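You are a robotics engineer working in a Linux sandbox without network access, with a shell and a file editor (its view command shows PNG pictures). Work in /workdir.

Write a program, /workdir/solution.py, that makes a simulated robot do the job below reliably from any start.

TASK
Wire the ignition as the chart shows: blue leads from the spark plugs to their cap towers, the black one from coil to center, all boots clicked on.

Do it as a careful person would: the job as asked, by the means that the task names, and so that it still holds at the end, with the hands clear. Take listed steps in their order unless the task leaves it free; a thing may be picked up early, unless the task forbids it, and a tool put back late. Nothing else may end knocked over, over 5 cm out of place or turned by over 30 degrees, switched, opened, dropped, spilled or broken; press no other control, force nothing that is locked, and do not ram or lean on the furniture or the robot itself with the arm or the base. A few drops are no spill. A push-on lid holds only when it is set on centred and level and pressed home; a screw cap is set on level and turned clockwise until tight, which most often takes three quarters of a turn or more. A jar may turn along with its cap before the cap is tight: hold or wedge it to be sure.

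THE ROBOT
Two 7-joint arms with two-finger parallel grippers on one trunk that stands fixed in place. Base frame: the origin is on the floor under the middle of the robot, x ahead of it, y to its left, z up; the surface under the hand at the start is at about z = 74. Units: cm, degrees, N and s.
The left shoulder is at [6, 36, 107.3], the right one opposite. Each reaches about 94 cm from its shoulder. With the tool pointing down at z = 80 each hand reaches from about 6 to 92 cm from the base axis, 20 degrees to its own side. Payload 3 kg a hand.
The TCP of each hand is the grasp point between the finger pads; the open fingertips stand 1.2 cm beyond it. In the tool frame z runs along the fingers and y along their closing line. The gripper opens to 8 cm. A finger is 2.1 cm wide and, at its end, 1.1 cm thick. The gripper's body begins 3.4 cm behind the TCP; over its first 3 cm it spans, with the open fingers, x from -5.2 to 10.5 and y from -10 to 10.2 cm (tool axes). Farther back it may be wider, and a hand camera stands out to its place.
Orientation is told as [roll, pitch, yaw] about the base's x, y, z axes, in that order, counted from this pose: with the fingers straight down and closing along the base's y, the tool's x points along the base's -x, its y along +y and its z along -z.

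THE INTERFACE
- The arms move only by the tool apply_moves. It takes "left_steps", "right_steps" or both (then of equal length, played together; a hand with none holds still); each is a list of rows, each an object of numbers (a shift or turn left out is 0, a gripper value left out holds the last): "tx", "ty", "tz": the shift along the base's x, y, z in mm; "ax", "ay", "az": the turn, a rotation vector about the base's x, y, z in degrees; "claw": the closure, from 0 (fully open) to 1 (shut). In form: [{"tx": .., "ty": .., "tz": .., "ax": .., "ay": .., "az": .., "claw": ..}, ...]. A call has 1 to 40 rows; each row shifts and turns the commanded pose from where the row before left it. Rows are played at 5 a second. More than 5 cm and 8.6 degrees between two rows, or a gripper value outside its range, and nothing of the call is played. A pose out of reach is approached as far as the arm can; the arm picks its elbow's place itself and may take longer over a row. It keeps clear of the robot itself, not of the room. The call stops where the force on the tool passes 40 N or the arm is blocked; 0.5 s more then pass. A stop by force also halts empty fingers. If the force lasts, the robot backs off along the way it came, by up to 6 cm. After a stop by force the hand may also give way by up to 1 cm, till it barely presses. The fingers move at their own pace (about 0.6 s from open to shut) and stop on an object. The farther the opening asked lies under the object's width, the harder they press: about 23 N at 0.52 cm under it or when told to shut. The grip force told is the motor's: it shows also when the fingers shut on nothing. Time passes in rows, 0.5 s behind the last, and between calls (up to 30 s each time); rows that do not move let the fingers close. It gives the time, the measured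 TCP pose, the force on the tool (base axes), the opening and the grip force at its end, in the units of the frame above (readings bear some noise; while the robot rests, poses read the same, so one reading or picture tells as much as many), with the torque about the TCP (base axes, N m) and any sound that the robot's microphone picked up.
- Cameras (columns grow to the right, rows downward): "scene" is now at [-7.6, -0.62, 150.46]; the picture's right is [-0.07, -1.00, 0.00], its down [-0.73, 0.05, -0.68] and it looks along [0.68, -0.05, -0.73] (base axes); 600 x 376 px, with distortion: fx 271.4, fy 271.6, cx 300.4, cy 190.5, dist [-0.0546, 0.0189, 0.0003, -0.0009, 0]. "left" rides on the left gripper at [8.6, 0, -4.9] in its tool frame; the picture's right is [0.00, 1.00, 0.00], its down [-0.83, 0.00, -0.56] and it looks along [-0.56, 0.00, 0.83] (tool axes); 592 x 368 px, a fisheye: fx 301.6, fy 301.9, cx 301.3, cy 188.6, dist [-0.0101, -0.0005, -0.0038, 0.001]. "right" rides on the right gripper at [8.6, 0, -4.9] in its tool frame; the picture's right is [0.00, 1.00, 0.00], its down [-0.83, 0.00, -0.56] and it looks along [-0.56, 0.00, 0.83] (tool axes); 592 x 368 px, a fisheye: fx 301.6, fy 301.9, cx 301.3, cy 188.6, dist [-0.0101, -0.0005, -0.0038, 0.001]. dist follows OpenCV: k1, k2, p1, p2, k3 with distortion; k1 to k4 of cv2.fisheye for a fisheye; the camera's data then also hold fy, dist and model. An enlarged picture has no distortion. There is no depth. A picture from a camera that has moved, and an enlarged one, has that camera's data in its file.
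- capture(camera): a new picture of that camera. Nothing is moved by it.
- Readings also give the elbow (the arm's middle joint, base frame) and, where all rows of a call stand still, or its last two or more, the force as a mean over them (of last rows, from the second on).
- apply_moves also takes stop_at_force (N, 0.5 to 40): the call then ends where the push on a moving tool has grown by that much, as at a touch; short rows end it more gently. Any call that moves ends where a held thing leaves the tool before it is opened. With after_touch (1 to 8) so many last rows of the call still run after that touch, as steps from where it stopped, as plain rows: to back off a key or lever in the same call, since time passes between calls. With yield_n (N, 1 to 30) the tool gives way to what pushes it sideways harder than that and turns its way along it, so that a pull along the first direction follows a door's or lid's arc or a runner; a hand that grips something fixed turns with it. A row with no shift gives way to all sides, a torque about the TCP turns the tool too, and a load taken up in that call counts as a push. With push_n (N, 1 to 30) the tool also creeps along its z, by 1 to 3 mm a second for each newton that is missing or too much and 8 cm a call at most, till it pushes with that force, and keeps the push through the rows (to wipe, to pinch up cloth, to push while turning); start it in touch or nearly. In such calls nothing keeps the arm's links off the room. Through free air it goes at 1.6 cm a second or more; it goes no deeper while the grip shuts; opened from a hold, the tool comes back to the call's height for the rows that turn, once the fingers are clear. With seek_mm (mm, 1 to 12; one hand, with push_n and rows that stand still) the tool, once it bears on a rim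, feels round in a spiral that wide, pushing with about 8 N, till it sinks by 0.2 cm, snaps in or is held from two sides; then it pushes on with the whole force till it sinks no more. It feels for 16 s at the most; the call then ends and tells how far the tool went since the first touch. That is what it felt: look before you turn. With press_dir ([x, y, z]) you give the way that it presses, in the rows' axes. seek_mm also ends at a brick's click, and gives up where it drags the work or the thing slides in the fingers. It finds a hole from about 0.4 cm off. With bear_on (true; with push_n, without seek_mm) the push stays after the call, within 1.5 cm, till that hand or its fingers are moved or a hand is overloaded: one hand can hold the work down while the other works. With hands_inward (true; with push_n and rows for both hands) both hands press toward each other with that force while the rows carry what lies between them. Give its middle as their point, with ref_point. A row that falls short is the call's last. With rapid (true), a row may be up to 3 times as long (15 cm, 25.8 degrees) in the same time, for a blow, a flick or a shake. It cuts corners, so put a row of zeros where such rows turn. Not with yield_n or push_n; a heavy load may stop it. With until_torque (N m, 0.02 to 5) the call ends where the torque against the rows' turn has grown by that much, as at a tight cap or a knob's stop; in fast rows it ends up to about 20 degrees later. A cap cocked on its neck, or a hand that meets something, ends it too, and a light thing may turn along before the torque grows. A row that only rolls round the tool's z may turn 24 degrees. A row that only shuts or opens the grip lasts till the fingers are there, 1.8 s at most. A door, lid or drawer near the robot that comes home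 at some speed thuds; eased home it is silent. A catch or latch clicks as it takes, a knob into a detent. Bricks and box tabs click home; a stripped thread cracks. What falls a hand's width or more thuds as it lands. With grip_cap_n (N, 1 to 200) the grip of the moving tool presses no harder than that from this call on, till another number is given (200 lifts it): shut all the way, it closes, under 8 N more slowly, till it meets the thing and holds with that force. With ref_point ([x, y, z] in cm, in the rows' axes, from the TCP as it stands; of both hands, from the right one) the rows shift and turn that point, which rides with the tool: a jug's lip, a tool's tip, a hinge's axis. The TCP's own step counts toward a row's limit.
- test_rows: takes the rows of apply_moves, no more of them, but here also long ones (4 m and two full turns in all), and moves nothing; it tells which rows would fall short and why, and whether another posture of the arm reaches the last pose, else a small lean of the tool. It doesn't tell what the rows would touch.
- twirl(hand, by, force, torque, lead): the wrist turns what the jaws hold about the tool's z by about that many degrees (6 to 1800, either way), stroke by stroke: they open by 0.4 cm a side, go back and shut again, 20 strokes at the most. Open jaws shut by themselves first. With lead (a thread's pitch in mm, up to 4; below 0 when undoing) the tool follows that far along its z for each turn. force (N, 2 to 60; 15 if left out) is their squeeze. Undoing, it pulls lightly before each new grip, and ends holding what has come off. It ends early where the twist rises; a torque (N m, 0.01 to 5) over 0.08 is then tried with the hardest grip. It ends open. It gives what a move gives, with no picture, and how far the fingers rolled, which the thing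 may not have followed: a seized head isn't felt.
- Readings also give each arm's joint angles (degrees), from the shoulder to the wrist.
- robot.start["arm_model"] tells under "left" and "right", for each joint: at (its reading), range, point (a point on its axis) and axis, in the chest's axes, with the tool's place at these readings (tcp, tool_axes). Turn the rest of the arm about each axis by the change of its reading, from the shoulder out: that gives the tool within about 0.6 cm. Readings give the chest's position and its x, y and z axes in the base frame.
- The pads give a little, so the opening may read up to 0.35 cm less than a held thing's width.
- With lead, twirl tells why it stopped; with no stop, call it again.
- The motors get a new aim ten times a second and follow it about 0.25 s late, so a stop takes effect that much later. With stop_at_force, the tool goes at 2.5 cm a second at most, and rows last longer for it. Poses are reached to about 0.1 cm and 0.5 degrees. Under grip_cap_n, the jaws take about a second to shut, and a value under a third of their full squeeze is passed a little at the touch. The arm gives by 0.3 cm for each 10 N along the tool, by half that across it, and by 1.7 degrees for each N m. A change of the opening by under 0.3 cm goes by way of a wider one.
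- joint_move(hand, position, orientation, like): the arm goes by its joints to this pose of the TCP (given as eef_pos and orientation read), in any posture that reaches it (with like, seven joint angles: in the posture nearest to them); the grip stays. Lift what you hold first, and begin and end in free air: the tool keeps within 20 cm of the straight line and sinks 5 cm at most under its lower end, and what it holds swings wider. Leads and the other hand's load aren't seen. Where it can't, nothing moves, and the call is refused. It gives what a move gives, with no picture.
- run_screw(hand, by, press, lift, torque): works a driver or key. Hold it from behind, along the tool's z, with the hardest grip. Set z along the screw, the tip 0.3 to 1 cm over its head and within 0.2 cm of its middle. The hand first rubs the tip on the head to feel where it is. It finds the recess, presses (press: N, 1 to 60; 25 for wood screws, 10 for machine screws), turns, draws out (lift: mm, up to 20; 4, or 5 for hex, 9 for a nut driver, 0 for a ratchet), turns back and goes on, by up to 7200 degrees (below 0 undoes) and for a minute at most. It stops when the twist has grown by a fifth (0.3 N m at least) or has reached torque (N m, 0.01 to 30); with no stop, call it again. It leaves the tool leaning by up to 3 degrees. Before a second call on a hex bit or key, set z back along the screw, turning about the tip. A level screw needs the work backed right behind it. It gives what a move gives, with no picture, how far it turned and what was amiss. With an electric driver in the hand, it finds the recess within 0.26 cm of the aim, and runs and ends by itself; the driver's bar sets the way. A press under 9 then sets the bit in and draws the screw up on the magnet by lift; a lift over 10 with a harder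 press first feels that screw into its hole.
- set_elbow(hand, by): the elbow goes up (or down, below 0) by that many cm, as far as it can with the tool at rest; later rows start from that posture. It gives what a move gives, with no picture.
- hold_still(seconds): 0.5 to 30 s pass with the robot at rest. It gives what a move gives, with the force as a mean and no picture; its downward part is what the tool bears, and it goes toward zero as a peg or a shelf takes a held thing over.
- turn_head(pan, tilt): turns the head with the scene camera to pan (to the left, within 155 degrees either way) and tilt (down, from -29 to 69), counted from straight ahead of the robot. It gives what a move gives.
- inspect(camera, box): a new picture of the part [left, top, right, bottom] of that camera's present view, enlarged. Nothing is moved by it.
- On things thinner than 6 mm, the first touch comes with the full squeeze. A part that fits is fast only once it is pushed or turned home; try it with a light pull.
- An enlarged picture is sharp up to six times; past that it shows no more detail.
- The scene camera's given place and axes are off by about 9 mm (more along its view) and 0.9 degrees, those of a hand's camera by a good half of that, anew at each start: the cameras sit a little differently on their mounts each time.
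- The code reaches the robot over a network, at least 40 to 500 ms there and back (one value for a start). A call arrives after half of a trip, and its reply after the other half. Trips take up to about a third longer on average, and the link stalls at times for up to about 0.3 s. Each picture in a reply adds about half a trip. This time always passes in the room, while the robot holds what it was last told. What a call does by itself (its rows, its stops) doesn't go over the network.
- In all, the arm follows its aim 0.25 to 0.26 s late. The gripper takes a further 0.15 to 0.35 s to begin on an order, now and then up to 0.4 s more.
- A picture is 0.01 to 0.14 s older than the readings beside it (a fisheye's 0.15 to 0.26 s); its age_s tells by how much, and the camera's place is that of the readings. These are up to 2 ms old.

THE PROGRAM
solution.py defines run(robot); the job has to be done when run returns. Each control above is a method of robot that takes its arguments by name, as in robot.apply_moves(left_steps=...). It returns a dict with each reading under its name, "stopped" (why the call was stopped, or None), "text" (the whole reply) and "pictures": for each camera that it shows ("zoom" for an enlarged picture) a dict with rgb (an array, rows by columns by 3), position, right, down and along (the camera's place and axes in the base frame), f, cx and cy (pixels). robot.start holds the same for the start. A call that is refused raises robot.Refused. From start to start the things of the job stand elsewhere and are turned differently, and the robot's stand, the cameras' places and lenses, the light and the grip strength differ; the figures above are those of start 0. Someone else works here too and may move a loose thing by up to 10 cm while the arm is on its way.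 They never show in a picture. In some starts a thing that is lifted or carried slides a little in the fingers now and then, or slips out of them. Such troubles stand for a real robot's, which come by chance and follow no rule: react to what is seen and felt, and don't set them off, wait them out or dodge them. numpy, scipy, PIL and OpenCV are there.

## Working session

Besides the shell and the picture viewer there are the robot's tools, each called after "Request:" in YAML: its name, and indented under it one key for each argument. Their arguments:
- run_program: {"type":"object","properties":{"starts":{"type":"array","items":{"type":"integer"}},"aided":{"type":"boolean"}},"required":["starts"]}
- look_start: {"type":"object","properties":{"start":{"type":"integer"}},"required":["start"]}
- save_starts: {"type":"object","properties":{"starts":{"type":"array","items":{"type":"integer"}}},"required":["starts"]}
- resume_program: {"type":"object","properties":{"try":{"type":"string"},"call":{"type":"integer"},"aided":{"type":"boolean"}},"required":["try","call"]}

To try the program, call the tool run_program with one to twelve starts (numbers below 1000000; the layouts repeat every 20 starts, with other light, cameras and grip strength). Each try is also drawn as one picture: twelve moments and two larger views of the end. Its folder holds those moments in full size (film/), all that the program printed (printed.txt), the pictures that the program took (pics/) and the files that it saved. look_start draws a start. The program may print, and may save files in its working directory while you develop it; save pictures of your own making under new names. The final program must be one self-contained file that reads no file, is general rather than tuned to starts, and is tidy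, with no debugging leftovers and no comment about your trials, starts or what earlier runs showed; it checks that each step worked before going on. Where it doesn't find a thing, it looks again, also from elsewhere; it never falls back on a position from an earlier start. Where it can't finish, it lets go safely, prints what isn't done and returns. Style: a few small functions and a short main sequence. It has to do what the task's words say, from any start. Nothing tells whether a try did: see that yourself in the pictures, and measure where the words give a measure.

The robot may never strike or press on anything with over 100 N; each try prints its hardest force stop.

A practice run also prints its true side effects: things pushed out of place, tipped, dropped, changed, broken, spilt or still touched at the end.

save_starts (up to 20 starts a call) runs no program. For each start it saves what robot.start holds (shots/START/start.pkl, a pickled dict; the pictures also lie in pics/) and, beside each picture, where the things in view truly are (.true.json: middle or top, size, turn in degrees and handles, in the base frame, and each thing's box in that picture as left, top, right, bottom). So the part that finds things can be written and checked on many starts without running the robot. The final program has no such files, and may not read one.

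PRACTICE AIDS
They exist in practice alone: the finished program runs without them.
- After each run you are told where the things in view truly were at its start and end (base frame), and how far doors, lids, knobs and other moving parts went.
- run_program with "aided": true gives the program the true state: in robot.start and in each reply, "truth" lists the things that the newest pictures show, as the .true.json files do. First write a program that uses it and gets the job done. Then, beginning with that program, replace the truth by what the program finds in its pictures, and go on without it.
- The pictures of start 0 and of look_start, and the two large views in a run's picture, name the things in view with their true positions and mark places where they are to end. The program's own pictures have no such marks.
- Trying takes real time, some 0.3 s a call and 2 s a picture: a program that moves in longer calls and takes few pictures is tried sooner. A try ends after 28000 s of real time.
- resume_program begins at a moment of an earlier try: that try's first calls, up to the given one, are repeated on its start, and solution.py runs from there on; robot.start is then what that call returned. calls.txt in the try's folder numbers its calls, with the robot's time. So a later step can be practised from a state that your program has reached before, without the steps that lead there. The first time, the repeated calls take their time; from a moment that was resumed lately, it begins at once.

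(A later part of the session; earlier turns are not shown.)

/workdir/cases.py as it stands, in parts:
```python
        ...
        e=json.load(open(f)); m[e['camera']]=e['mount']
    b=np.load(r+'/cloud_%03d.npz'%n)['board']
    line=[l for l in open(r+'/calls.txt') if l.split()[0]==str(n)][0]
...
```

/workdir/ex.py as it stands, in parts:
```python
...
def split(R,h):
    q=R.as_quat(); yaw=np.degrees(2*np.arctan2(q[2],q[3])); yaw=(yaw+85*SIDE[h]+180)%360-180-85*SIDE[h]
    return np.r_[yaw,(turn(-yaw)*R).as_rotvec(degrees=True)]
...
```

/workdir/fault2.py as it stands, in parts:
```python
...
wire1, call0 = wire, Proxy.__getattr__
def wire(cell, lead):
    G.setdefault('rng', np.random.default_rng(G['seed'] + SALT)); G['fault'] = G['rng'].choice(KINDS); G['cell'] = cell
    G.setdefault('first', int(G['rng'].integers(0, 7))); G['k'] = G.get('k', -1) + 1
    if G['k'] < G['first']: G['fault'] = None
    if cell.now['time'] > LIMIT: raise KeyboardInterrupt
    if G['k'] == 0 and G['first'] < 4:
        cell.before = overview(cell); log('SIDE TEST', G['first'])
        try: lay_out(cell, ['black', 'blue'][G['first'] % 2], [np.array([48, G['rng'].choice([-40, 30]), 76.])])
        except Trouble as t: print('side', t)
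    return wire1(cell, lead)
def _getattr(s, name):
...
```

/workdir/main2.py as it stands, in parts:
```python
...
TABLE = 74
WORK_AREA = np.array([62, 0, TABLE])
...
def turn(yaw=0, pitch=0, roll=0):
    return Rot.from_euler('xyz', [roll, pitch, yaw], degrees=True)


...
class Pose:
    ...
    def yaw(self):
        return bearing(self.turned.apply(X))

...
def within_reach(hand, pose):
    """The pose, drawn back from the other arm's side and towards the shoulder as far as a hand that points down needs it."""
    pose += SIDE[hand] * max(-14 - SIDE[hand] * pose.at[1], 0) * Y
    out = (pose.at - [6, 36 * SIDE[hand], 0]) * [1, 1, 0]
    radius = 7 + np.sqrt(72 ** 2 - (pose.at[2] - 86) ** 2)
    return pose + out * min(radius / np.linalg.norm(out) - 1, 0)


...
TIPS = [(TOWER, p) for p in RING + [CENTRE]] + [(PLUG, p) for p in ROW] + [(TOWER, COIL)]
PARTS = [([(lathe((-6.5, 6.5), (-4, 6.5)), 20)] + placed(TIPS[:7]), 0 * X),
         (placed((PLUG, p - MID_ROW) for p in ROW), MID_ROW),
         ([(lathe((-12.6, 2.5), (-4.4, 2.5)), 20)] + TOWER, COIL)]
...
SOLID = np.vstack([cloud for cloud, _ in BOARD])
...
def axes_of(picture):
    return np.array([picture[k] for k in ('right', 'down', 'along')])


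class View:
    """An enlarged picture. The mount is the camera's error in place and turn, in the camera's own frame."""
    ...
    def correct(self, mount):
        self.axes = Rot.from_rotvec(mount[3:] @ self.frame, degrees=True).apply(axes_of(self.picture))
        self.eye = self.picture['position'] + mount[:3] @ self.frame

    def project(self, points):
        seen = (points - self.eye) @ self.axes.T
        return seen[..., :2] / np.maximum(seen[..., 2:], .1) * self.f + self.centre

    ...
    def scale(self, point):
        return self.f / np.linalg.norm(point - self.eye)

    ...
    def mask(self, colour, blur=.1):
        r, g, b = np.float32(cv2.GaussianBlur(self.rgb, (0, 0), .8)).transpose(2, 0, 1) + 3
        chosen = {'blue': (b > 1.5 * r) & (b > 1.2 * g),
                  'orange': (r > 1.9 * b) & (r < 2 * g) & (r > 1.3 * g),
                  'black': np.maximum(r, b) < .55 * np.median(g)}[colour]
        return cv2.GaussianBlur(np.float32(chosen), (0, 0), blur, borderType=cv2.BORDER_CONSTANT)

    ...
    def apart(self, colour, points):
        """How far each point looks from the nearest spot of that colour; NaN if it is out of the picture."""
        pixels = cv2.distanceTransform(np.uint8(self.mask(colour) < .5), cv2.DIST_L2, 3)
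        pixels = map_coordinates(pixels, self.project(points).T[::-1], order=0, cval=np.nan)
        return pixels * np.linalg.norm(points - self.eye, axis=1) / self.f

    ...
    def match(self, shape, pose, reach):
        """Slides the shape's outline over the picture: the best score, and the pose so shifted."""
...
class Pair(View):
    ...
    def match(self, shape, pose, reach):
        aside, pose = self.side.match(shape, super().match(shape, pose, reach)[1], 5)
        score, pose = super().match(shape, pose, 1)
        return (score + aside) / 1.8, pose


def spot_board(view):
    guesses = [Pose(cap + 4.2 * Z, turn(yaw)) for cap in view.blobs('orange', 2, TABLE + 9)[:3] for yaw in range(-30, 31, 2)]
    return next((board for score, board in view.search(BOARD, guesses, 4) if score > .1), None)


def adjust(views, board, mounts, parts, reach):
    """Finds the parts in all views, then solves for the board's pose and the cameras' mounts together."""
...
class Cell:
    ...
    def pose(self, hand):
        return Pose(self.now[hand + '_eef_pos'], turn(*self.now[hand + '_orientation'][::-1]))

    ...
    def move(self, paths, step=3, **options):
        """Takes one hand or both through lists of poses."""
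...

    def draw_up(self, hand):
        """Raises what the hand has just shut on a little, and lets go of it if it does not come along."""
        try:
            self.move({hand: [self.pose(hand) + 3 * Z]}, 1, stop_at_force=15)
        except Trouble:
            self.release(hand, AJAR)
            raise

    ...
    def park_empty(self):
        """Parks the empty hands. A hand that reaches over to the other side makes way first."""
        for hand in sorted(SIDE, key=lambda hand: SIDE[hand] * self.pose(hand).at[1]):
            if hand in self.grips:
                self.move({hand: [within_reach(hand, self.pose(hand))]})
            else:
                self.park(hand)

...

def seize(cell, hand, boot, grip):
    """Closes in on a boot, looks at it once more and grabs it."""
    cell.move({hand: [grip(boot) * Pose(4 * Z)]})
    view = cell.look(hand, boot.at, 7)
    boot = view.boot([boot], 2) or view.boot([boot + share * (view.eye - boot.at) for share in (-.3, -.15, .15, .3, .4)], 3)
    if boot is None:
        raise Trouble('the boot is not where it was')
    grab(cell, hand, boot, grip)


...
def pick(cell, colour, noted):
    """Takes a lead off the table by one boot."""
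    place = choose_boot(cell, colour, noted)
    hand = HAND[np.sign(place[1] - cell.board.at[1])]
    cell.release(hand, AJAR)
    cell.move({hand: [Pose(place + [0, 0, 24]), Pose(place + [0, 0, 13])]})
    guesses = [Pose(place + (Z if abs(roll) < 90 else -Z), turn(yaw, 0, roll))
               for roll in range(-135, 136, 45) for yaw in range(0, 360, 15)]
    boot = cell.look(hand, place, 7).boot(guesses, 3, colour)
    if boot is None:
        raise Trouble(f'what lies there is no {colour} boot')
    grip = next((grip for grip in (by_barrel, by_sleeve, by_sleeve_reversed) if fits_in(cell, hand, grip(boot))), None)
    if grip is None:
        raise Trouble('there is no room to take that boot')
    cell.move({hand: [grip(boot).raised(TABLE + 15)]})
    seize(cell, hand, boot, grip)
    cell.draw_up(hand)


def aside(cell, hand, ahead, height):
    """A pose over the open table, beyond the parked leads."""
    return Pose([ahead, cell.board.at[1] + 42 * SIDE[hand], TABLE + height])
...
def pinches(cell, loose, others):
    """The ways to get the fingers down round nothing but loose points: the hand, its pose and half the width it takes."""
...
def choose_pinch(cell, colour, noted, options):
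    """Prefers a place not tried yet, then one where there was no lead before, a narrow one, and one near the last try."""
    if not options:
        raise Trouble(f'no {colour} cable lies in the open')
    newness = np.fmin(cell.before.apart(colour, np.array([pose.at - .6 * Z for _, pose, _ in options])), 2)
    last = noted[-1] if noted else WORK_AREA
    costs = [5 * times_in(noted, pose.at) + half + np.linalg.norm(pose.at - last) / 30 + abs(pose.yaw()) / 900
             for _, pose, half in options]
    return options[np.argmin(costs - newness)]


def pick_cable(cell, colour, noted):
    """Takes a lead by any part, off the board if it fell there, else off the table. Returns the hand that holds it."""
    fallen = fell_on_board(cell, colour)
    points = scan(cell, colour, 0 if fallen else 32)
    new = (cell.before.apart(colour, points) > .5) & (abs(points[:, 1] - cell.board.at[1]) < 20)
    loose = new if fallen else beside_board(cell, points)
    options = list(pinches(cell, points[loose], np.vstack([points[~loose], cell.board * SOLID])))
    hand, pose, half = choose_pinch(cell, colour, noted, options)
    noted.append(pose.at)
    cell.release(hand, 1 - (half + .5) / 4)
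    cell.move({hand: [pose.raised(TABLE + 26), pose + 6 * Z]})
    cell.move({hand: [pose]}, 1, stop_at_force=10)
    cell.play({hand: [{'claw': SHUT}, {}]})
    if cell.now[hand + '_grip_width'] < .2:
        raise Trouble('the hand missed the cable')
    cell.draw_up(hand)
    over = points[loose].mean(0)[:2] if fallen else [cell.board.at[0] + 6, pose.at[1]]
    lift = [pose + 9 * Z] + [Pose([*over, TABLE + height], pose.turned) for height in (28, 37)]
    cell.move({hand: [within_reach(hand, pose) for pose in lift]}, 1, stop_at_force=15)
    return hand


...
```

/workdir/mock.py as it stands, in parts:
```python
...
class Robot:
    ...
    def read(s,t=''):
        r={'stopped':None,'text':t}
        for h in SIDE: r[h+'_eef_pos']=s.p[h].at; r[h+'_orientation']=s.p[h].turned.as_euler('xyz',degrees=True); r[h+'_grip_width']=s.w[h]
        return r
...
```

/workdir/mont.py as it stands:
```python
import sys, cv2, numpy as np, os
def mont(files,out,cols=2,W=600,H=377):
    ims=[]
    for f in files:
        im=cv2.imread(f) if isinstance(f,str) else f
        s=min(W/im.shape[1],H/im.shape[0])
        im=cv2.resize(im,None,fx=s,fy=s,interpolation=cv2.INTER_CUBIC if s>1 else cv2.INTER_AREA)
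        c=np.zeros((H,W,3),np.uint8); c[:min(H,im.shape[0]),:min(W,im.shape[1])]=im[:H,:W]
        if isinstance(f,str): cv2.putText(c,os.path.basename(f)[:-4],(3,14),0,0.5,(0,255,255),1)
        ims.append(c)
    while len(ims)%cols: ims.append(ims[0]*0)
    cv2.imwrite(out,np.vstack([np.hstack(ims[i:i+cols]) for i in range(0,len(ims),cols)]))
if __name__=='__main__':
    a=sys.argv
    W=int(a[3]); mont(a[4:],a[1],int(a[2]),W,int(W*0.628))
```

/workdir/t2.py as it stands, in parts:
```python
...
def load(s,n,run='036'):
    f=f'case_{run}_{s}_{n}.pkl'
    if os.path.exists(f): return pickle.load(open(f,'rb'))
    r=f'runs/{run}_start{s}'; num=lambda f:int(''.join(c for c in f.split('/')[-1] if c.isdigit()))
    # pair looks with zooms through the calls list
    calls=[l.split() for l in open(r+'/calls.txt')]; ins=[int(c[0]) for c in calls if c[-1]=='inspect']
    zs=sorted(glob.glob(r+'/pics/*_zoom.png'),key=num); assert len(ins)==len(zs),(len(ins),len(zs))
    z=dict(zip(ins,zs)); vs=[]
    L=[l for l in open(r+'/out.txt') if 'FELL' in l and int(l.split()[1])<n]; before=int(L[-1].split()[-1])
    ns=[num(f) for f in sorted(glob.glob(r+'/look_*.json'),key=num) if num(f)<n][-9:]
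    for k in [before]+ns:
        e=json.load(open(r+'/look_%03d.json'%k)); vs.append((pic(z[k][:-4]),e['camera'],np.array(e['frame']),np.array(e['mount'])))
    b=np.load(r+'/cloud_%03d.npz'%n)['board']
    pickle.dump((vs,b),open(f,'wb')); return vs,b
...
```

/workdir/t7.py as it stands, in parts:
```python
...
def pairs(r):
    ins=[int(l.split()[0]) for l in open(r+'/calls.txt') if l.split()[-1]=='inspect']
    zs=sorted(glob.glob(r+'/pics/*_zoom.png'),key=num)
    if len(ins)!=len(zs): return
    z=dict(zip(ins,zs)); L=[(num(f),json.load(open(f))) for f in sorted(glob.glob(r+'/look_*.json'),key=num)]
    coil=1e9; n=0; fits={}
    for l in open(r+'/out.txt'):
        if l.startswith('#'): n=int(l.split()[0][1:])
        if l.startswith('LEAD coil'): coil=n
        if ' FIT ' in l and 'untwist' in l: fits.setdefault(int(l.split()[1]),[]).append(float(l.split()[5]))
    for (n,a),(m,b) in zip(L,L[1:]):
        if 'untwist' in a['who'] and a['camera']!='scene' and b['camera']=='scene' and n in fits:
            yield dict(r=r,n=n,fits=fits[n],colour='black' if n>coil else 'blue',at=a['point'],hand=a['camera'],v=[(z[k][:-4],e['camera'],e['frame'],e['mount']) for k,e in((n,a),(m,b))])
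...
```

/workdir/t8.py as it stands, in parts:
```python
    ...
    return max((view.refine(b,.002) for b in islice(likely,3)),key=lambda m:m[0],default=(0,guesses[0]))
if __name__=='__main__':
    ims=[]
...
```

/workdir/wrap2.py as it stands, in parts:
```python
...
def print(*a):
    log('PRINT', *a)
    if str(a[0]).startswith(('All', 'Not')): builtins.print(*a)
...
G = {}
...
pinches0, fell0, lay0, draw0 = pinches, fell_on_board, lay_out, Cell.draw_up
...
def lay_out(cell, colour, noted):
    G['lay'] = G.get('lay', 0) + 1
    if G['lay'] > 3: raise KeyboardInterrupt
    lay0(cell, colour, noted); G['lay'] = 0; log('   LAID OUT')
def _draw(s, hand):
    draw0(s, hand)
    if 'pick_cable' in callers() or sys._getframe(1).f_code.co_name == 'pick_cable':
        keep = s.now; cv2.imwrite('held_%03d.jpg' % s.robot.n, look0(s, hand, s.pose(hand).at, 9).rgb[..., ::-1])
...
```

```bash
cd /workdir && nproc && cat > off.py <<'EOF'
import json,glob,re,pickle,sys,numpy as np,cv2
from main2 import *
from multiprocessing import Pool
def pic(f):
    c=json.load(open(f+'.json')); c['rgb']=cv2.imread(f+'.png')[...,::-1].copy(); c['position']=np.array(c['position']); return c
num=lambda f:int(re.findall(r'\d+',f.split('/')[-1])[0])
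class C: pass
def load(r,n):
    js=sorted(glob.glob(r+'/look_*.json'),key=num); zs=sorted(glob.glob(r+'/pics/*_zoom.png'),key=num)
    ins=[int(l.split()[0]) for l in open(r+'/calls.txt') if 'inspect' in l]
    e=json.load(open(r+'/look_%03d.json'%n)); z=zs[ins.index(n)]
    v=View(pic(z[:-4]),e['camera'],np.array(e['frame']),np.array(e['mount'])); v.who=e['who']; return v
def case(a):
    r,n,b,f,colour=a
    d=np.load(r+'/cloud_%03d.npz'%n); c=C(); c.board=Pose(d['board'][:3],turn(d['board'][3])); c.before=load(r,b)
    pts=np.vstack([d['wanted'],d['points'][:-len(SOLID)]]).astype(float)
    return dict(r=r,n=n,b=b,f=f,colour=colour,board=d['board'],pts=pts)
def cases():
    out=[]
    for r in sorted(glob.glob('runs/04[2-4]_start*')):
        fell=None
        for l in open(r+'/out.txt'):
            if l.startswith('LEAD'): colour='black' if 'coil' in l else 'blue'
            m=re.match(r'\s+FELL (\d+) (\d+) before (\d+)',l)
            if m: fell=tuple(map(int,m.groups()))
            m=re.match(r'\s+PINCHES (\d+)',l)
            if m and fell and fell[1]>20: out.append((r,int(m[1]),fell[2],fell[0],colour))
    return out
def opts(k,band=23):
    c=C(); c.board=Pose(k['board'][:3],turn(k['board'][3])); c.before=load(k['r'],k['b']); p=k['pts']
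    loose=(c.before.apart(k['colour'],p)>.5)&(abs(p[:,1]-c.board.at[1])<band)
    o=list(pinches(c,p[loose],np.vstack([p[~loose],c.board*SOLID])))
    k['loose']=loose; k['opts']=[(h,q.at,q.yaw(),half) for h,q,half in o]
    k['new']=c.before.apart(k['colour'],np.array([q.at-.6*Z for _,q,_ in o])) if o else np.zeros(0)
    return k
def both(a): return opts(case(a))
if __name__=='__main__':
    A=cases(); print(len(A))
    with Pool(4) as P: K=P.map(both,A)
    pickle.dump(K,open('off.pkl','wb'))
    for k in K: print(k['r'][5:],k['n'],k['colour'],len(k['opts']),np.round(np.nanmax(k['new']),1) if len(k['new']) else '')
EOF
time python3 off.py
```

```text
2
52
042_start10 336 blue 37 6.4
042_start10 400 blue 0 
042_start10 452 blue 0 
042_start11 416 blue 520 12.8
042_start11 661 blue 13 3.4
042_start12 363 blue 94 5.6
042_start12 428 blue 479 4.6
042_start13 384 blue 3 2.5
042_start14 233 blue 0 
042_start14 285 blue 0 
042_start15 494 blue 7 9.0
043_start20 367 blue 363 9.8
043_start20 586 blue 231 8.1
043_start21 237 blue 126 5.3
043_start21 463 blue 93 6.8
043_start22 429 blue 133 2.4
043_start22 640 blue 5 2.6
043_start23 559 black 408 4.0
043_start24 387 blue 0 
043_start24 436 blue 0 
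043_start24 488 blue 0 
043_start25 429 blue 0 
043_start25 481 blue 0 
043_start25 533 blue 0 
043_start26 420 blue 414 6.3
043_start26 484 blue 454 4.6
043_start27 299 blue 5 5.0
043_start27 545 blue 154 3.4
043_start28 547 blue 620 3.1
043_start28 612 blue 164 2.9
043_start28 676 blue 76 2.7
043_start28 764 blue 88 2.5
043_start28 823 blue 70 2.4
043_start28 882 blue 93 2.5
043_start29 237 blue 0 
043_start29 296 blue 0 
043_start29 355 blue 0 
044_start20 367 blue 265 9.5
044_start21 237 blue 64 6.0
044_start21 456 blue 136 5.9
044_start22 429 blue 235 3.1
044_start26 357 blue 217 6.5
044_start26 421 blue 242 6.6
044_start29 237 blue 212 7.7
044_start29 476 blue 0 
044_start29 525 blue 0 
044_start29 577 blue 0 
044_start31 318 blue 0 
044_start31 367 blue 0 
044_start32 494 blue 74 2.3
044_start33 355 blue 6 6.0
044_start33 624 blue 14 4.2
real	0m44.604s
user	1m13.894s
sys	0m1.156s
```

```bash
cd /workdir && cat > off2.py <<'EOF'
from off import *
from mont import mont
K=pickle.load(open('off.pkl','rb')); ims=[]
def choose(k,cap,band):
    o=k['opts']; y=np.array([abs(p[1]-k['board'][1]) for _,p,_,_ in o])
    cost=np.array([half+np.linalg.norm(p-WORK_AREA)/30+abs(yaw)/900 for _,p,yaw,half in o])-np.fmin(k['new'],cap)+99*(y>band)
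    return o[np.argmin(cost)]
for k in K:
    if not k['opts']: continue
    a,b=choose(k,2,20),choose(k,5,23)
    if np.linalg.norm(a[1]-b[1])<1: print('same',k['r'][5:],k['n']); continue
    v=load(k['r'],k['f']); w=load(k['r'],k['b']); s=2.2
    im=cv2.resize(v.rgb[...,::-1],None,fx=s,fy=s,interpolation=cv2.INTER_CUBIC)
    old=cv2.resize(w.mask(k['colour']),None,fx=s,fy=s)>.5; new=cv2.resize(v.mask(k['colour']),None,fx=s,fy=s)>.5
    im[old&~new]=im[old&~new]*.6+np.array([0,0,100]); im[old&new]=im[old&new]*.6+np.array([100,100,100])
    for (h,p,yaw,half),c in ((a,(0,255,255)),(b,(0,255,0))): cv2.circle(im,tuple(np.int32(s*v.project(p-.6*Z)).tolist()),9,c,2)
    u,t=np.int32(s*v.project(Pose(k['board'][:3])*[-5,0,-5])); im=im[max(t-190,0):t+190,max(u-380,0):u+380]
    im=cv2.resize(im,(480,240),interpolation=cv2.INTER_AREA); cv2.putText(im,'%s %d  %.1f/%.1f'%(k['r'][5:],k['n'],a[3],b[3]),(3,14),0,.5,(0,255,255),1); ims.append(im)
mont(ims,'m.jpg',4,480,240)
EOF
python3 off2.py | tr '\n' ' '
```

```text
same 042_start10 336 same 042_start11 661 same 042_start12 363 same 042_start13 384 same 042_start15 494 same 043_start20 367 same 043_start22 429 same 043_start22 640 same 043_start28 676 same 043_start28 764 same 043_start28 823 same 043_start28 882 same 044_start20 367 same 044_start21 456 same 044_start22 429 same 044_start29 237 same 044_start32 494 same 044_start33 355 
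```

View /workdir/m.jpg

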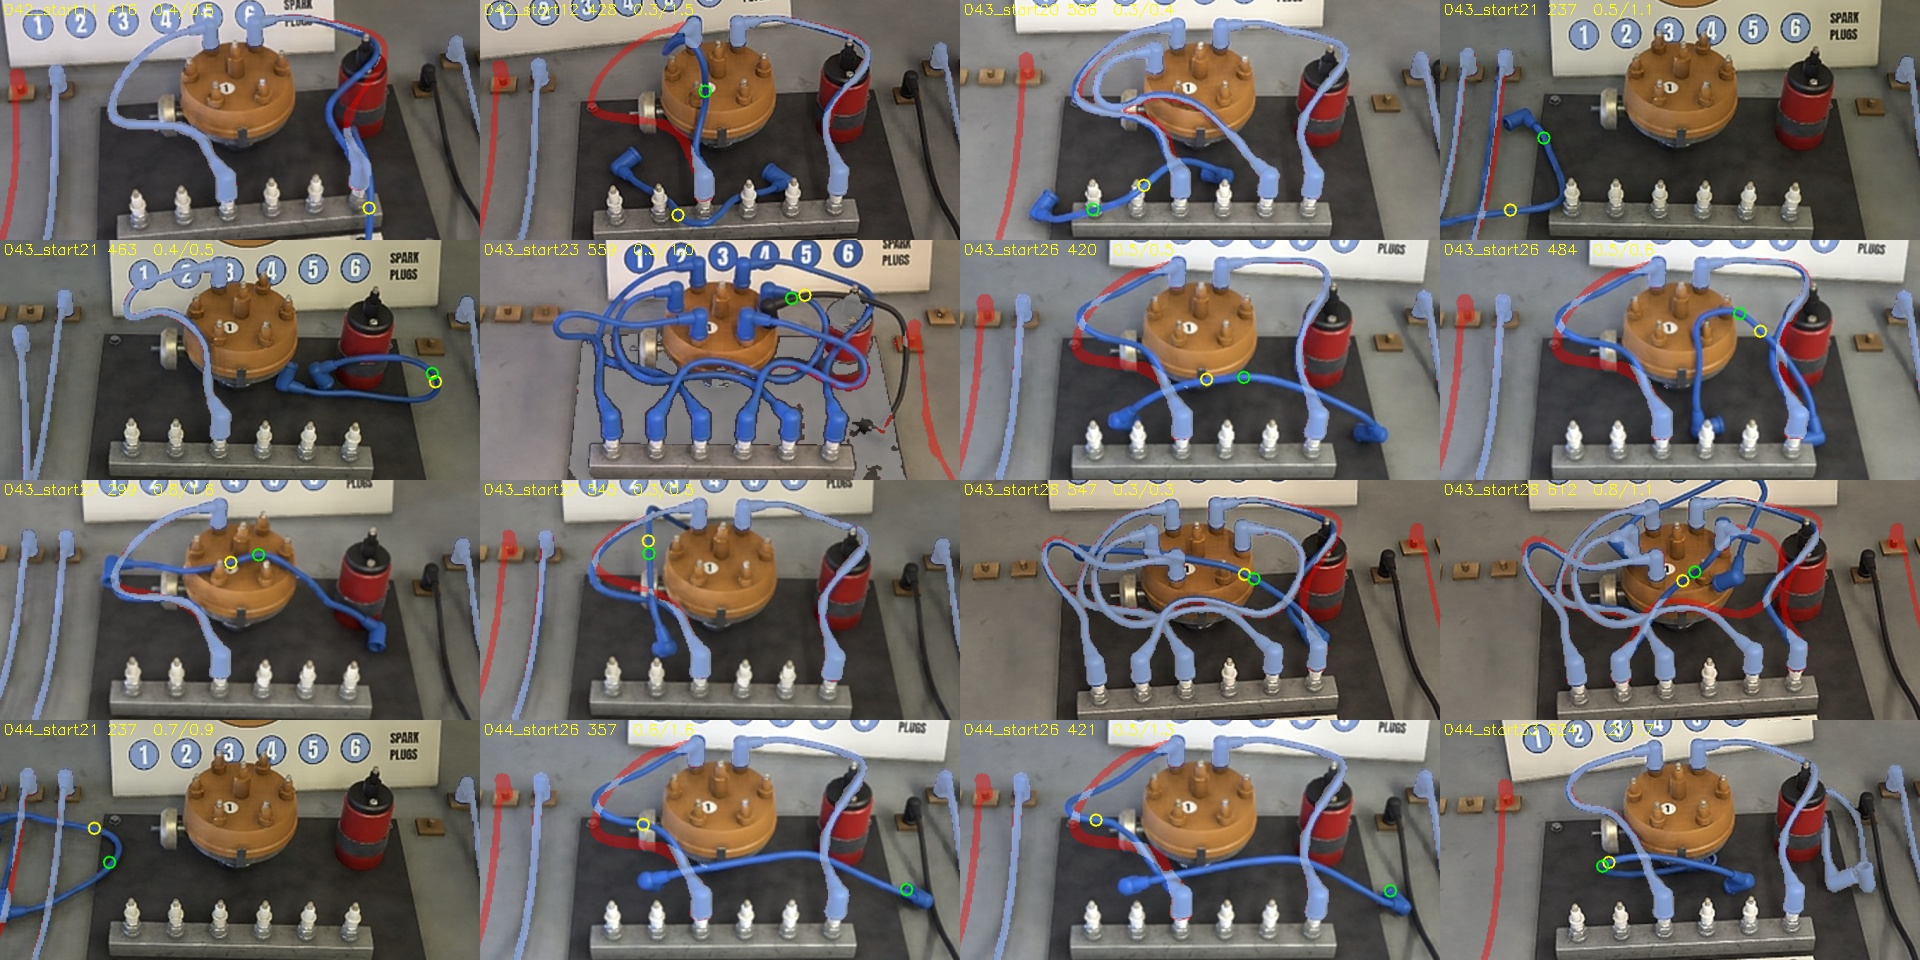

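```bash
cd /workdir && cat > off3.py <<'EOF'
from off import *
from mont import mont
K=pickle.load(open('off.pkl','rb')); ims=[]
def choose(k,cap,w,boots):
    o=k['opts']; at=np.array([p for _,p,_,_ in o])
    d=np.linalg.norm(at[:,None]-boots,axis=2).min(1,initial=12)
    cost=np.array([half+np.linalg.norm(p-WORK_AREA)/30+abs(yaw)/900 for _,p,yaw,half in o])-np.fmin(k['new'],cap)+w*d
    return o[np.argmin(cost)]
for k in K:
    if not k['opts'] or k['r'].endswith('043_start28') and k['n']>700: continue
    v=load(k['r'],k['f']); w=load(k['r'],k['b']); s=2.2
    loose=k['pts'][k['loose']]
    thick=v.mask(k['colour'],.55*v.scale(WORK_AREA))>.72
    boots=loose[map_coordinates(thick,v.project(loose).T[::-1],order=0)]
    a,b=choose(k,2,0,boots),choose(k,4,.25,boots)
    im=cv2.resize(v.rgb[...,::-1],None,fx=s,fy=s,interpolation=cv2.INTER_CUBIC)
    old=cv2.resize(w.mask(k['colour']),None,fx=s,fy=s)>.5; new=cv2.resize(v.mask(k['colour']),None,fx=s,fy=s)>.5
    im[old&~new]=im[old&~new]*.6+np.array([0,0,100]); im[old&new]=im[old&new]*.6+np.array([100,100,100])
    for p in boots: cv2.circle(im,tuple(np.int32(s*v.project(p)).tolist()),1,(255,0,255),-1)
    for (h,p,yaw,half),c in ((a,(0,255,255)),(b,(0,255,0))): cv2.circle(im,tuple(np.int32(s*v.project(p-.6*Z)).tolist()),9,c,2)
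    u,t=np.int32(s*v.project(Pose(k['board'][:3])*[-5,0,-5])); im=im[max(t-190,0):t+250,max(u-380,0):u+380]
    im=cv2.resize(im,(400,232),interpolation=cv2.INTER_AREA); cv2.putText(im,'%s %d  %.1f/%.1f'%(k['r'][5:],k['n'],a[3],b[3]),(3,14),0,.5,(0,255,255),1); ims.append(im)
mont(ims,'m.jpg',5,400,232)
EOF
python3 off3.py | tr '\n' ' '
```

```text
(no output)
```

View /workdir/m.jpg

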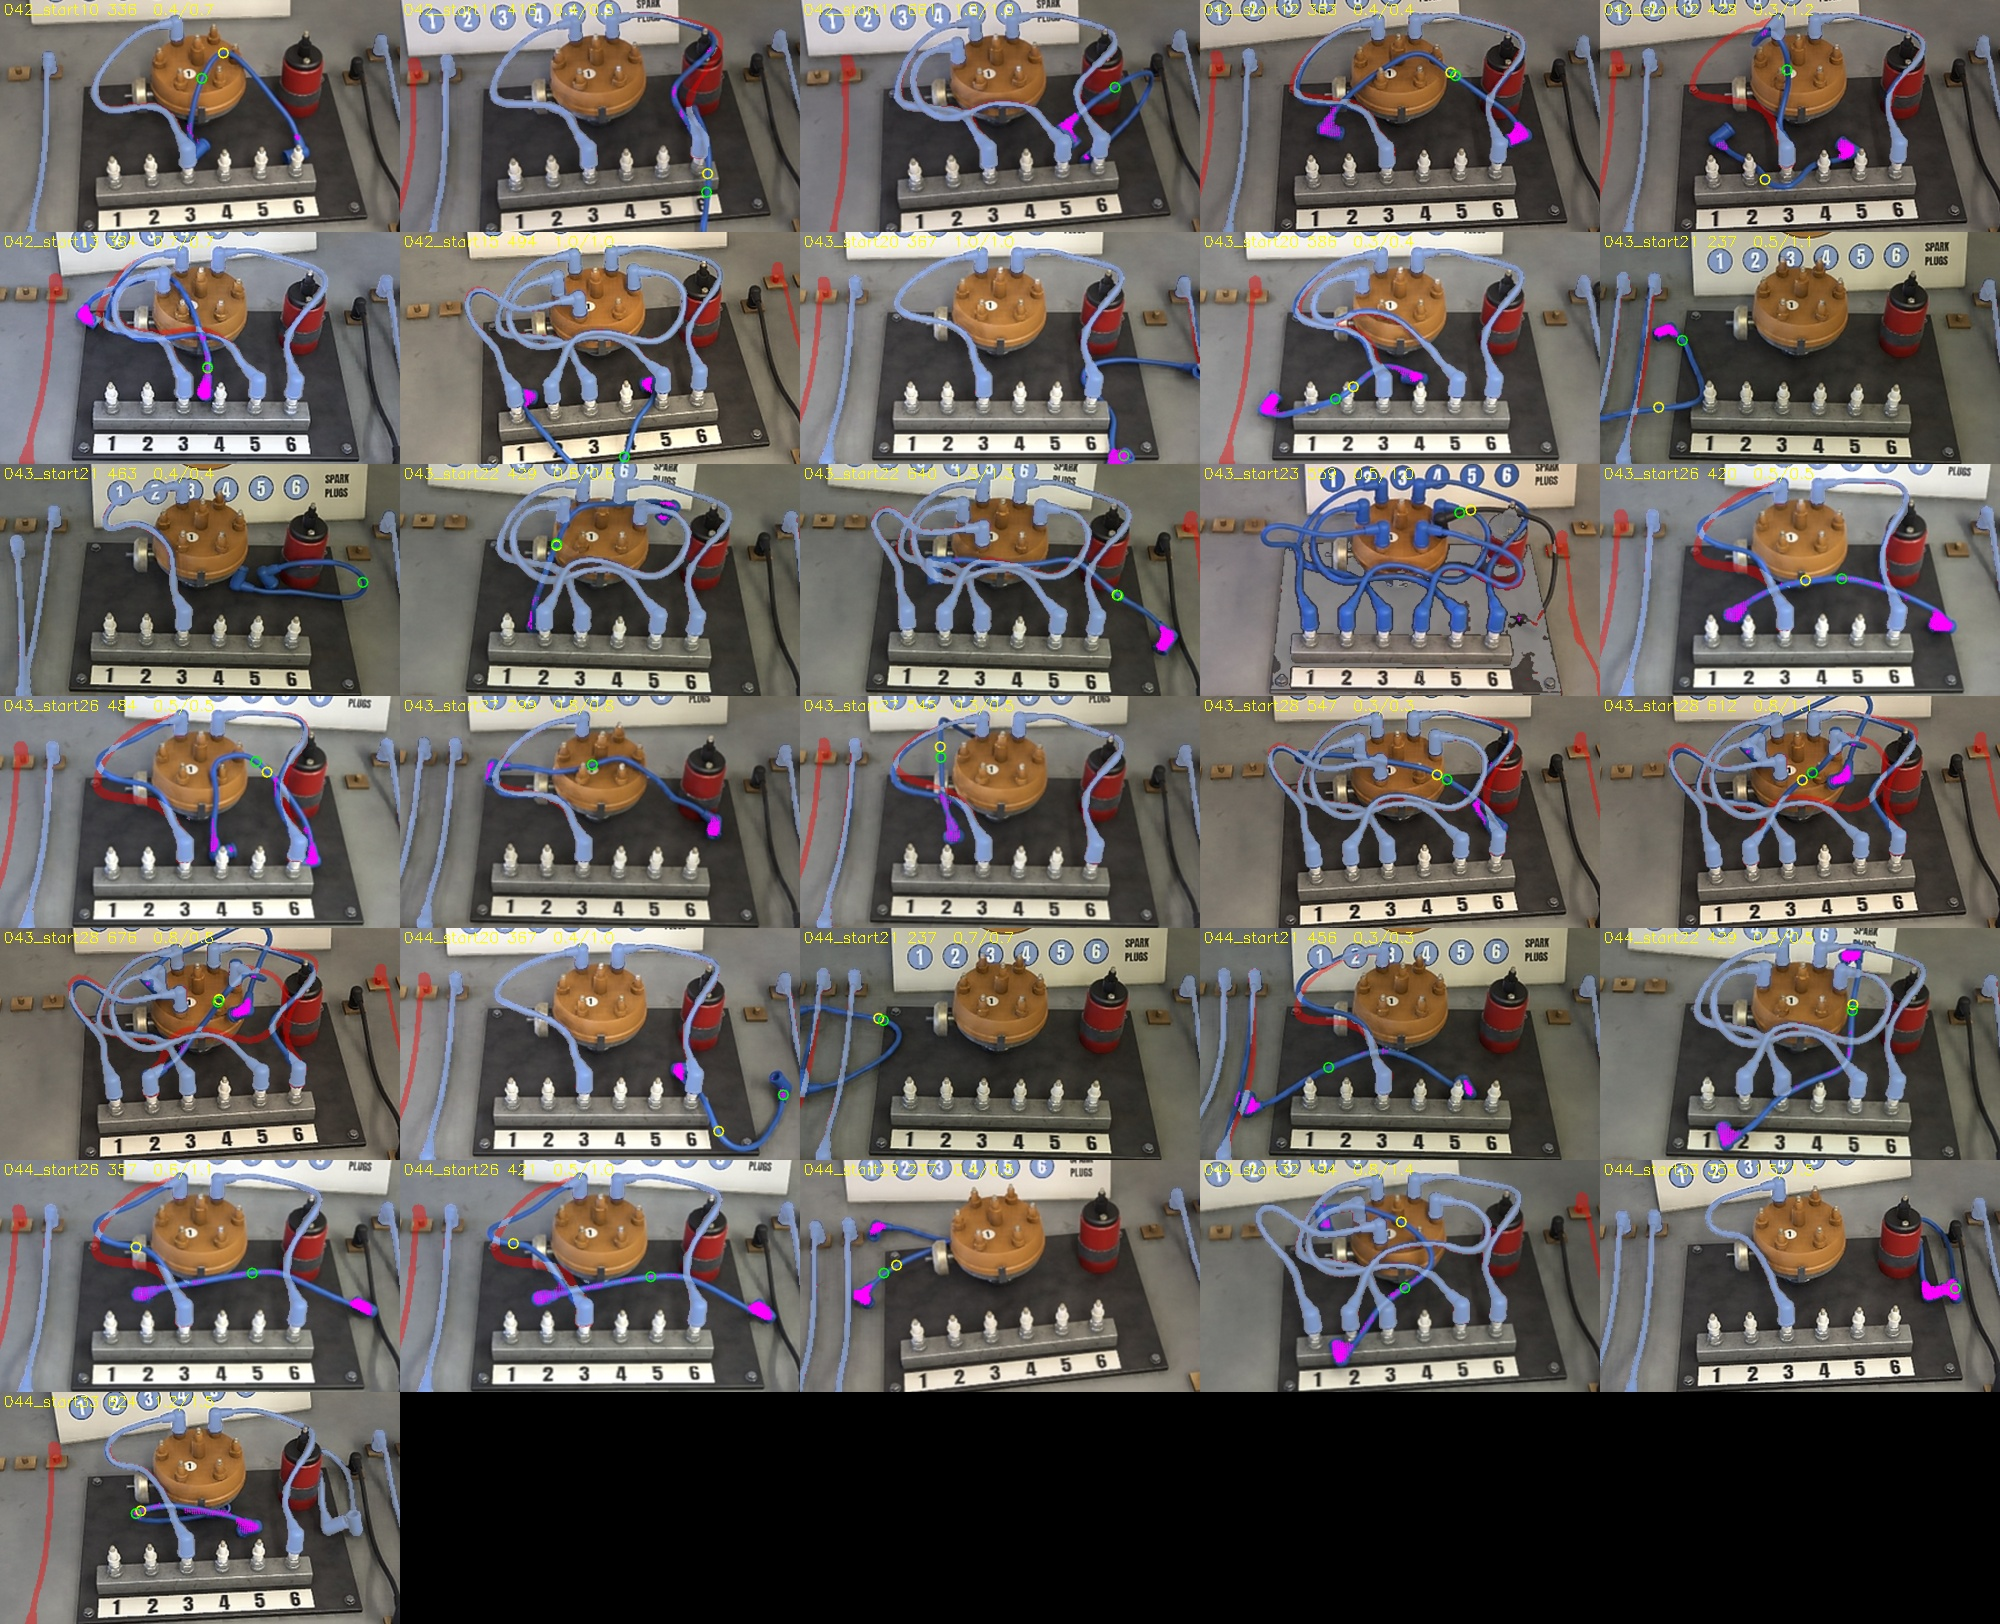

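```bash
cd /workdir && cat > off4.py <<'EOF'
from off import *
import main2
from mont import mont
r='runs/046_start6607'
fs=sorted(glob.glob(r+'/pics/*.png'),key=num); mounts={c:np.zeros(6) for c in ('scene','left','right')}
def view(n):
    i=fs.index(r+'/pics/%03d_zoom.png'%n); cam=fs[i-1].split('_')[-1][:-4]
    return View(pic(fs[i][:-4]),cam,axes_of(pic(fs[i-1][:-4])),mounts[cam])
views=[view(n) for n in (13,19,24,30,36,46,52,58,64)]; board=Pose([69.5,-5,87.25]); board=spot_board(views[1]) or board
for parts,reach in ((PARTS,3),(PARTS,1),(TIPS,.5),(TIPS,.25)): board,m=adjust(views,board,mounts,parts,reach)
print(board.at,board.yaw(),m)
c=C(); c.board=board; c.before=view(428); ims=[]
for ov,ns in ((488,(493,497,501,505,513,518,522,526)),(548,(553,557,561,565,573,577,582,586))):
    v=view(ov); p=WORK_AREA+np.mgrid[-22:22:.3,-62:50:.3,.3:21:.3].reshape(3,-1).T; p=p[~(v.apart('blue',p)>.4)]
    ap=[view(n).apart('blue',p) for n in ns]; p=p[np.less(ap,.1).sum(0)>=np.maximum(.8*np.isfinite(ap).sum(0),4)]
    s=3; im=cv2.resize(v.rgb[...,::-1],None,fx=s,fy=s,interpolation=cv2.INTER_CUBIC)
    for cap,band,col in ((2,20,(0,255,255)),(4,23,(0,255,0)),(5,23,(255,0,255))):
        loose=(c.before.apart('blue',p)>.5)&(abs(p[:,1]-board.at[1])<band)
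        o=list(pinches(c,p[loose],np.vstack([p[~loose],board*SOLID])))
        new=c.before.apart('blue',np.array([q.at-.6*Z for _,q,_ in o]))
        cost=np.array([half+np.linalg.norm(q.at-WORK_AREA)/30+abs(q.yaw())/900 for _,q,half in o])-np.fmin(new,cap)
        i=np.argmin(cost); print(ov,cap,band,len(o),o[i][0],o[i][1].at.round(1),round(o[i][1].yaw()),round(o[i][2],2),round(new[i],1),round(cost[i],2),'| y>5:',[(round(cost[j],2),round(new[j],1),round(o[j][2],1)) for j in np.argsort(cost) if o[j][1].at[1]>5][:1])
        cv2.circle(im,tuple(np.int32(s*v.project(o[i][1].at-.6*Z)).tolist()),6+2*cap,col,2)
    for _,q,_ in o: cv2.circle(im,tuple(np.int32(s*v.project(q.at-.6*Z)).tolist()),1,(255,255,255),-1)
    u,t=np.int32(s*v.project(board*[-5,0,-5])); ims.append(im[t-250:t+250,u-480:u+480])
mont(ims,'m.jpg',2,960,500)
EOF
python3 off4.py
```

```text
[69.45220068 -5.07080566 87.24232977] -0.07759902974004261 0.5654285355872096
488 2 20 86 left [61.4 11.7 80.9] -90 0.46 3.1 -0.99 | y>5: [(np.float64(-0.99), np.float64(3.1), np.float64(0.5))]
488 4 23 86 left [61.5 12.8 79.7] -90 0.67 4.4 -2.76 | y>5: [(np.float64(-2.76), np.float64(4.4), np.float64(0.7))]
488 5 23 86 left [61.5 12.8 79.7] -90 0.67 4.4 -3.19 | y>5: [(np.float64(-3.19), np.float64(4.4), np.float64(0.7))]
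548 2 20 34 left [62.4 11.6 81.1] -105 0.78 2.6 -0.65 | y>5: [(np.float64(-0.65), np.float64(2.6), np.float64(0.8))]
548 4 23 35 left [63.5 12.9 79.9] -90 1.67 3.6 -1.34 | y>5: [(np.float64(-1.34), np.float64(3.6), np.float64(1.7))]
548 5 23 35 left [63.5 12.9 79.9] -90 1.67 3.6 -1.34 | y>5: [(np.float64(-1.34), np.float64(3.6), np.float64(1.7))]
```

View /workdir/m.jpg

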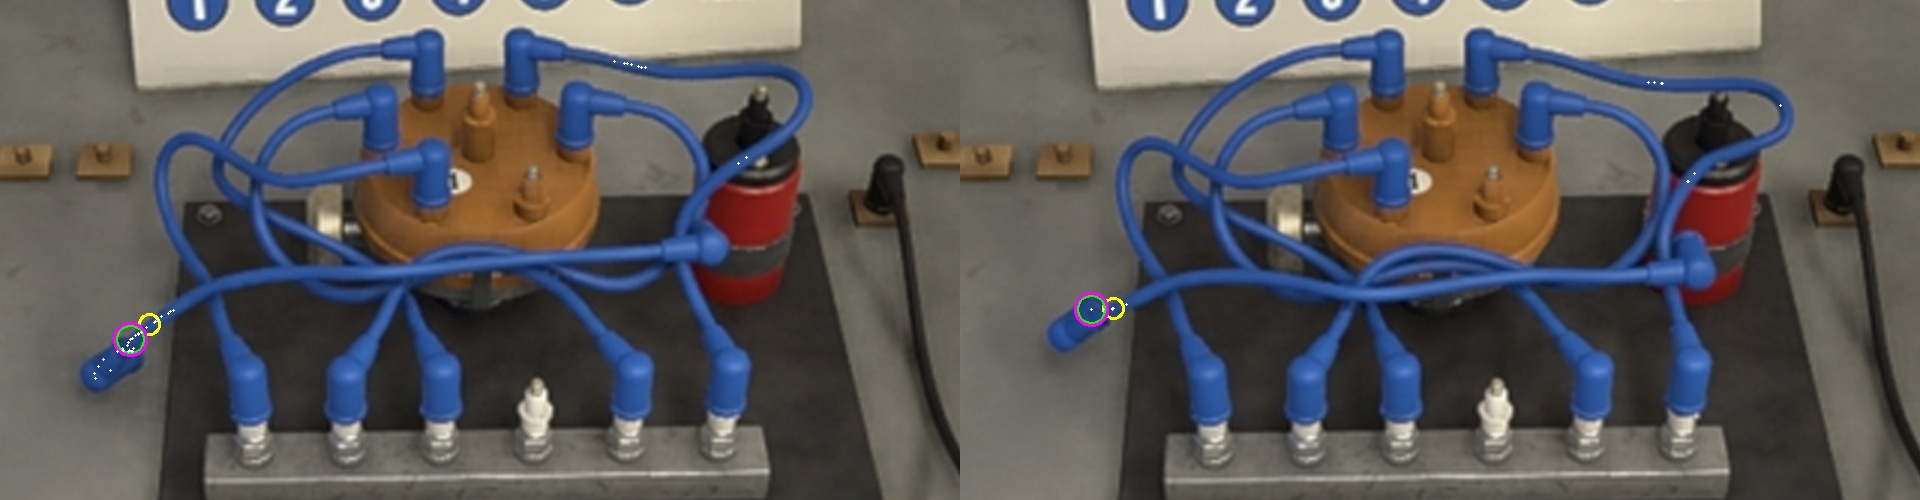

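```bash
cd /workdir && python3 - <<'EOF'
s = open('main2.py').read()
def rep(a, b):
    global s
    assert s.count(a) == 1, (s.count(a), a)
    s = s.replace(a, b)
rep('''    def draw_up(self, hand):
        """Raises what the hand has just shut on a little, and lets go of it if it does not come along."""
        try:
            self.move({hand: [self.pose(hand) + 3 * Z]}, 1, stop_at_force=15)
''', '''    def draw_up(self, hand, height, force):
        """Raises what the hand has just shut on, and lets go of it if it does not come along."""
        try:
            self.move({hand: [self.pose(hand) + height * Z]}, 1, stop_at_force=force)
''')
rep('''    seize(cell, hand, boot, grip)
    cell.draw_up(hand)
''', '''    seize(cell, hand, boot, grip)
    cell.draw_up(hand, 3, force=15)
''')
rep('''    """Prefers a place not tried yet, then one where there was no lead before, a narrow one, and one near the last try."""
''', '''    """Prefers a place not tried yet, then one far from where leads lay before, a narrow one, and one near the middle."""
''')
rep('''for _, pose, _ in options])), 2)
    last = noted[-1] if noted else WORK_AREA
''', '''for _, pose, _ in options])), 4.5)
''')
rep('np.linalg.norm(pose.at - last) / 30', 'np.linalg.norm(pose.at - WORK_AREA) / 30')
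rep('cell.board.at[1]) < 20)', 'cell.board.at[1]) < 23)')
rep('''    cell.draw_up(hand)
    over = points[loose].mean(0)[:2] if fallen else [cell.board.at[0] + 6, pose.at[1]]
    lift = [pose + 9 * Z] + [Pose([*over, TABLE + height], pose.turned) for height in (28, 37)]
    cell.move({hand: [within_reach(hand, pose) for pose in lift]}, 1, stop_at_force=15)
''', '''    cell.draw_up(hand, 11, force=8)  # too gently to pull a fitted lead off
    over = points[loose].mean(0)[:2] if fallen else [cell.board.at[0] + 6, pose.at[1]]
    lift = [within_reach(hand, Pose([*over, TABLE + height], pose.turned)) for height in (29, 37)]
    cell.move({hand: lift}, 1, stop_at_force=15)
''')
open('main2.py', 'w').write(s)
w = open('wrap2.py').read()
w = w.replace('def _draw(s, hand):\n    draw0(s, hand)', 'def _draw(s, hand, *a, **k):\n    draw0(s, hand, *a, **k)').replace("if G['lay'] > 3", "if G['lay'] > 4")
open('wrap2.py', 'w').write(w)
f = open('fault2.py').read()
a = f.index("    if G['k'] == 0 and G['first'] < 4:"); b = f.index("    return wire1(cell, lead)")
f = f[:a] + "    if G['k'] == 0 and G['first'] < 4: G['rng'].choice([-40, 30])\n    if G['k'] > G['first']: cell.park_empty(); raise KeyboardInterrupt\n" + f[b:]
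open('fault4.py', 'w').write(f)
EOF
diff main2_046.py main2.py; (cat main2.py wrap2.py fault4.py; echo "SALT = 11"; echo "LIMIT = 950") > solution.py && python3 -c "import solution; print('ok')"; for d in runs/04[34]*; do echo $d $(awk '/^LEAD/{k++} /^FAULT/{print k-1; exit}' $d/out.txt); done | tr '\n' ';'
```

```text
365,366c365,366
<     def draw_up(self, hand):
<         """Raises what the hand has just shut on a little, and lets go of it if it does not come along."""
---
>     def draw_up(self, hand, height, force):
>         """Raises what the hand has just shut on, and lets go of it if it does not come along."""
368c368
<             self.move({hand: [self.pose(hand) + 3 * Z]}, 1, stop_at_force=15)
---
>             self.move({hand: [self.pose(hand) + height * Z]}, 1, stop_at_force=force)
556c556
<     cell.draw_up(hand)
---
>     cell.draw_up(hand, 3, force=15)
605c605
<     """Prefers a place not tried yet, then one where there was no lead before, a narrow one, and one near the last try."""
---
>     """Prefers a place not tried yet, then one far from where leads lay before, a narrow one, and one near the middle."""
608,610c608,609
<     newness = np.fmin(cell.before.apart(colour, np.array([pose.at - .6 * Z for _, pose, _ in options])), 2)
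<     last = noted[-1] if noted else WORK_AREA
<     costs = [5 * times_in(noted, pose.at) + half + np.linalg.norm(pose.at - last) / 30 + abs(pose.yaw()) / 900
---
>     newness = np.fmin(cell.before.apart(colour, np.array([pose.at - .6 * Z for _, pose, _ in options])), 4.5)
>     costs = [5 * times_in(noted, pose.at) + half + np.linalg.norm(pose.at - WORK_AREA) / 30 + abs(pose.yaw()) / 900
619c618
<     new = (cell.before.apart(colour, points) > .5) & (abs(points[:, 1] - cell.board.at[1]) < 20)
---
>     new = (cell.before.apart(colour, points) > .5) & (abs(points[:, 1] - cell.board.at[1]) < 23)
630c629
<     cell.draw_up(hand)
---
>     cell.draw_up(hand, 11, force=8)  # too gently to pull a fitted lead off
632,633c631,632
<     lift = [pose + 9 * Z] + [Pose([*over, TABLE + height], pose.turned) for height in (28, 37)]
<     cell.move({hand: [within_reach(hand, pose) for pose in lift]}, 1, stop_at_force=15)
---
>     lift = [within_reach(hand, Pose([*over, TABLE + height], pose.turned)) for height in (29, 37)]
>     cell.move({hand: lift}, 1, stop_at_force=15)
ok
runs/043_start20 2;runs/043_start21 0;runs/043_start22 4;runs/043_start23 6;runs/043_start24 2;runs/043_start25 4;runs/043_start26 2;runs/043_start27 1;runs/043_start28 5;runs/043_start29 0;runs/044_start20 2;runs/044_start21 0;runs/044_start22 4;runs/044_start26 2;runs/044_start27;runs/044_start29 0;runs/044_start30;runs/044_start31 1;runs/044_start32 5;runs/044_start33 1;
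```

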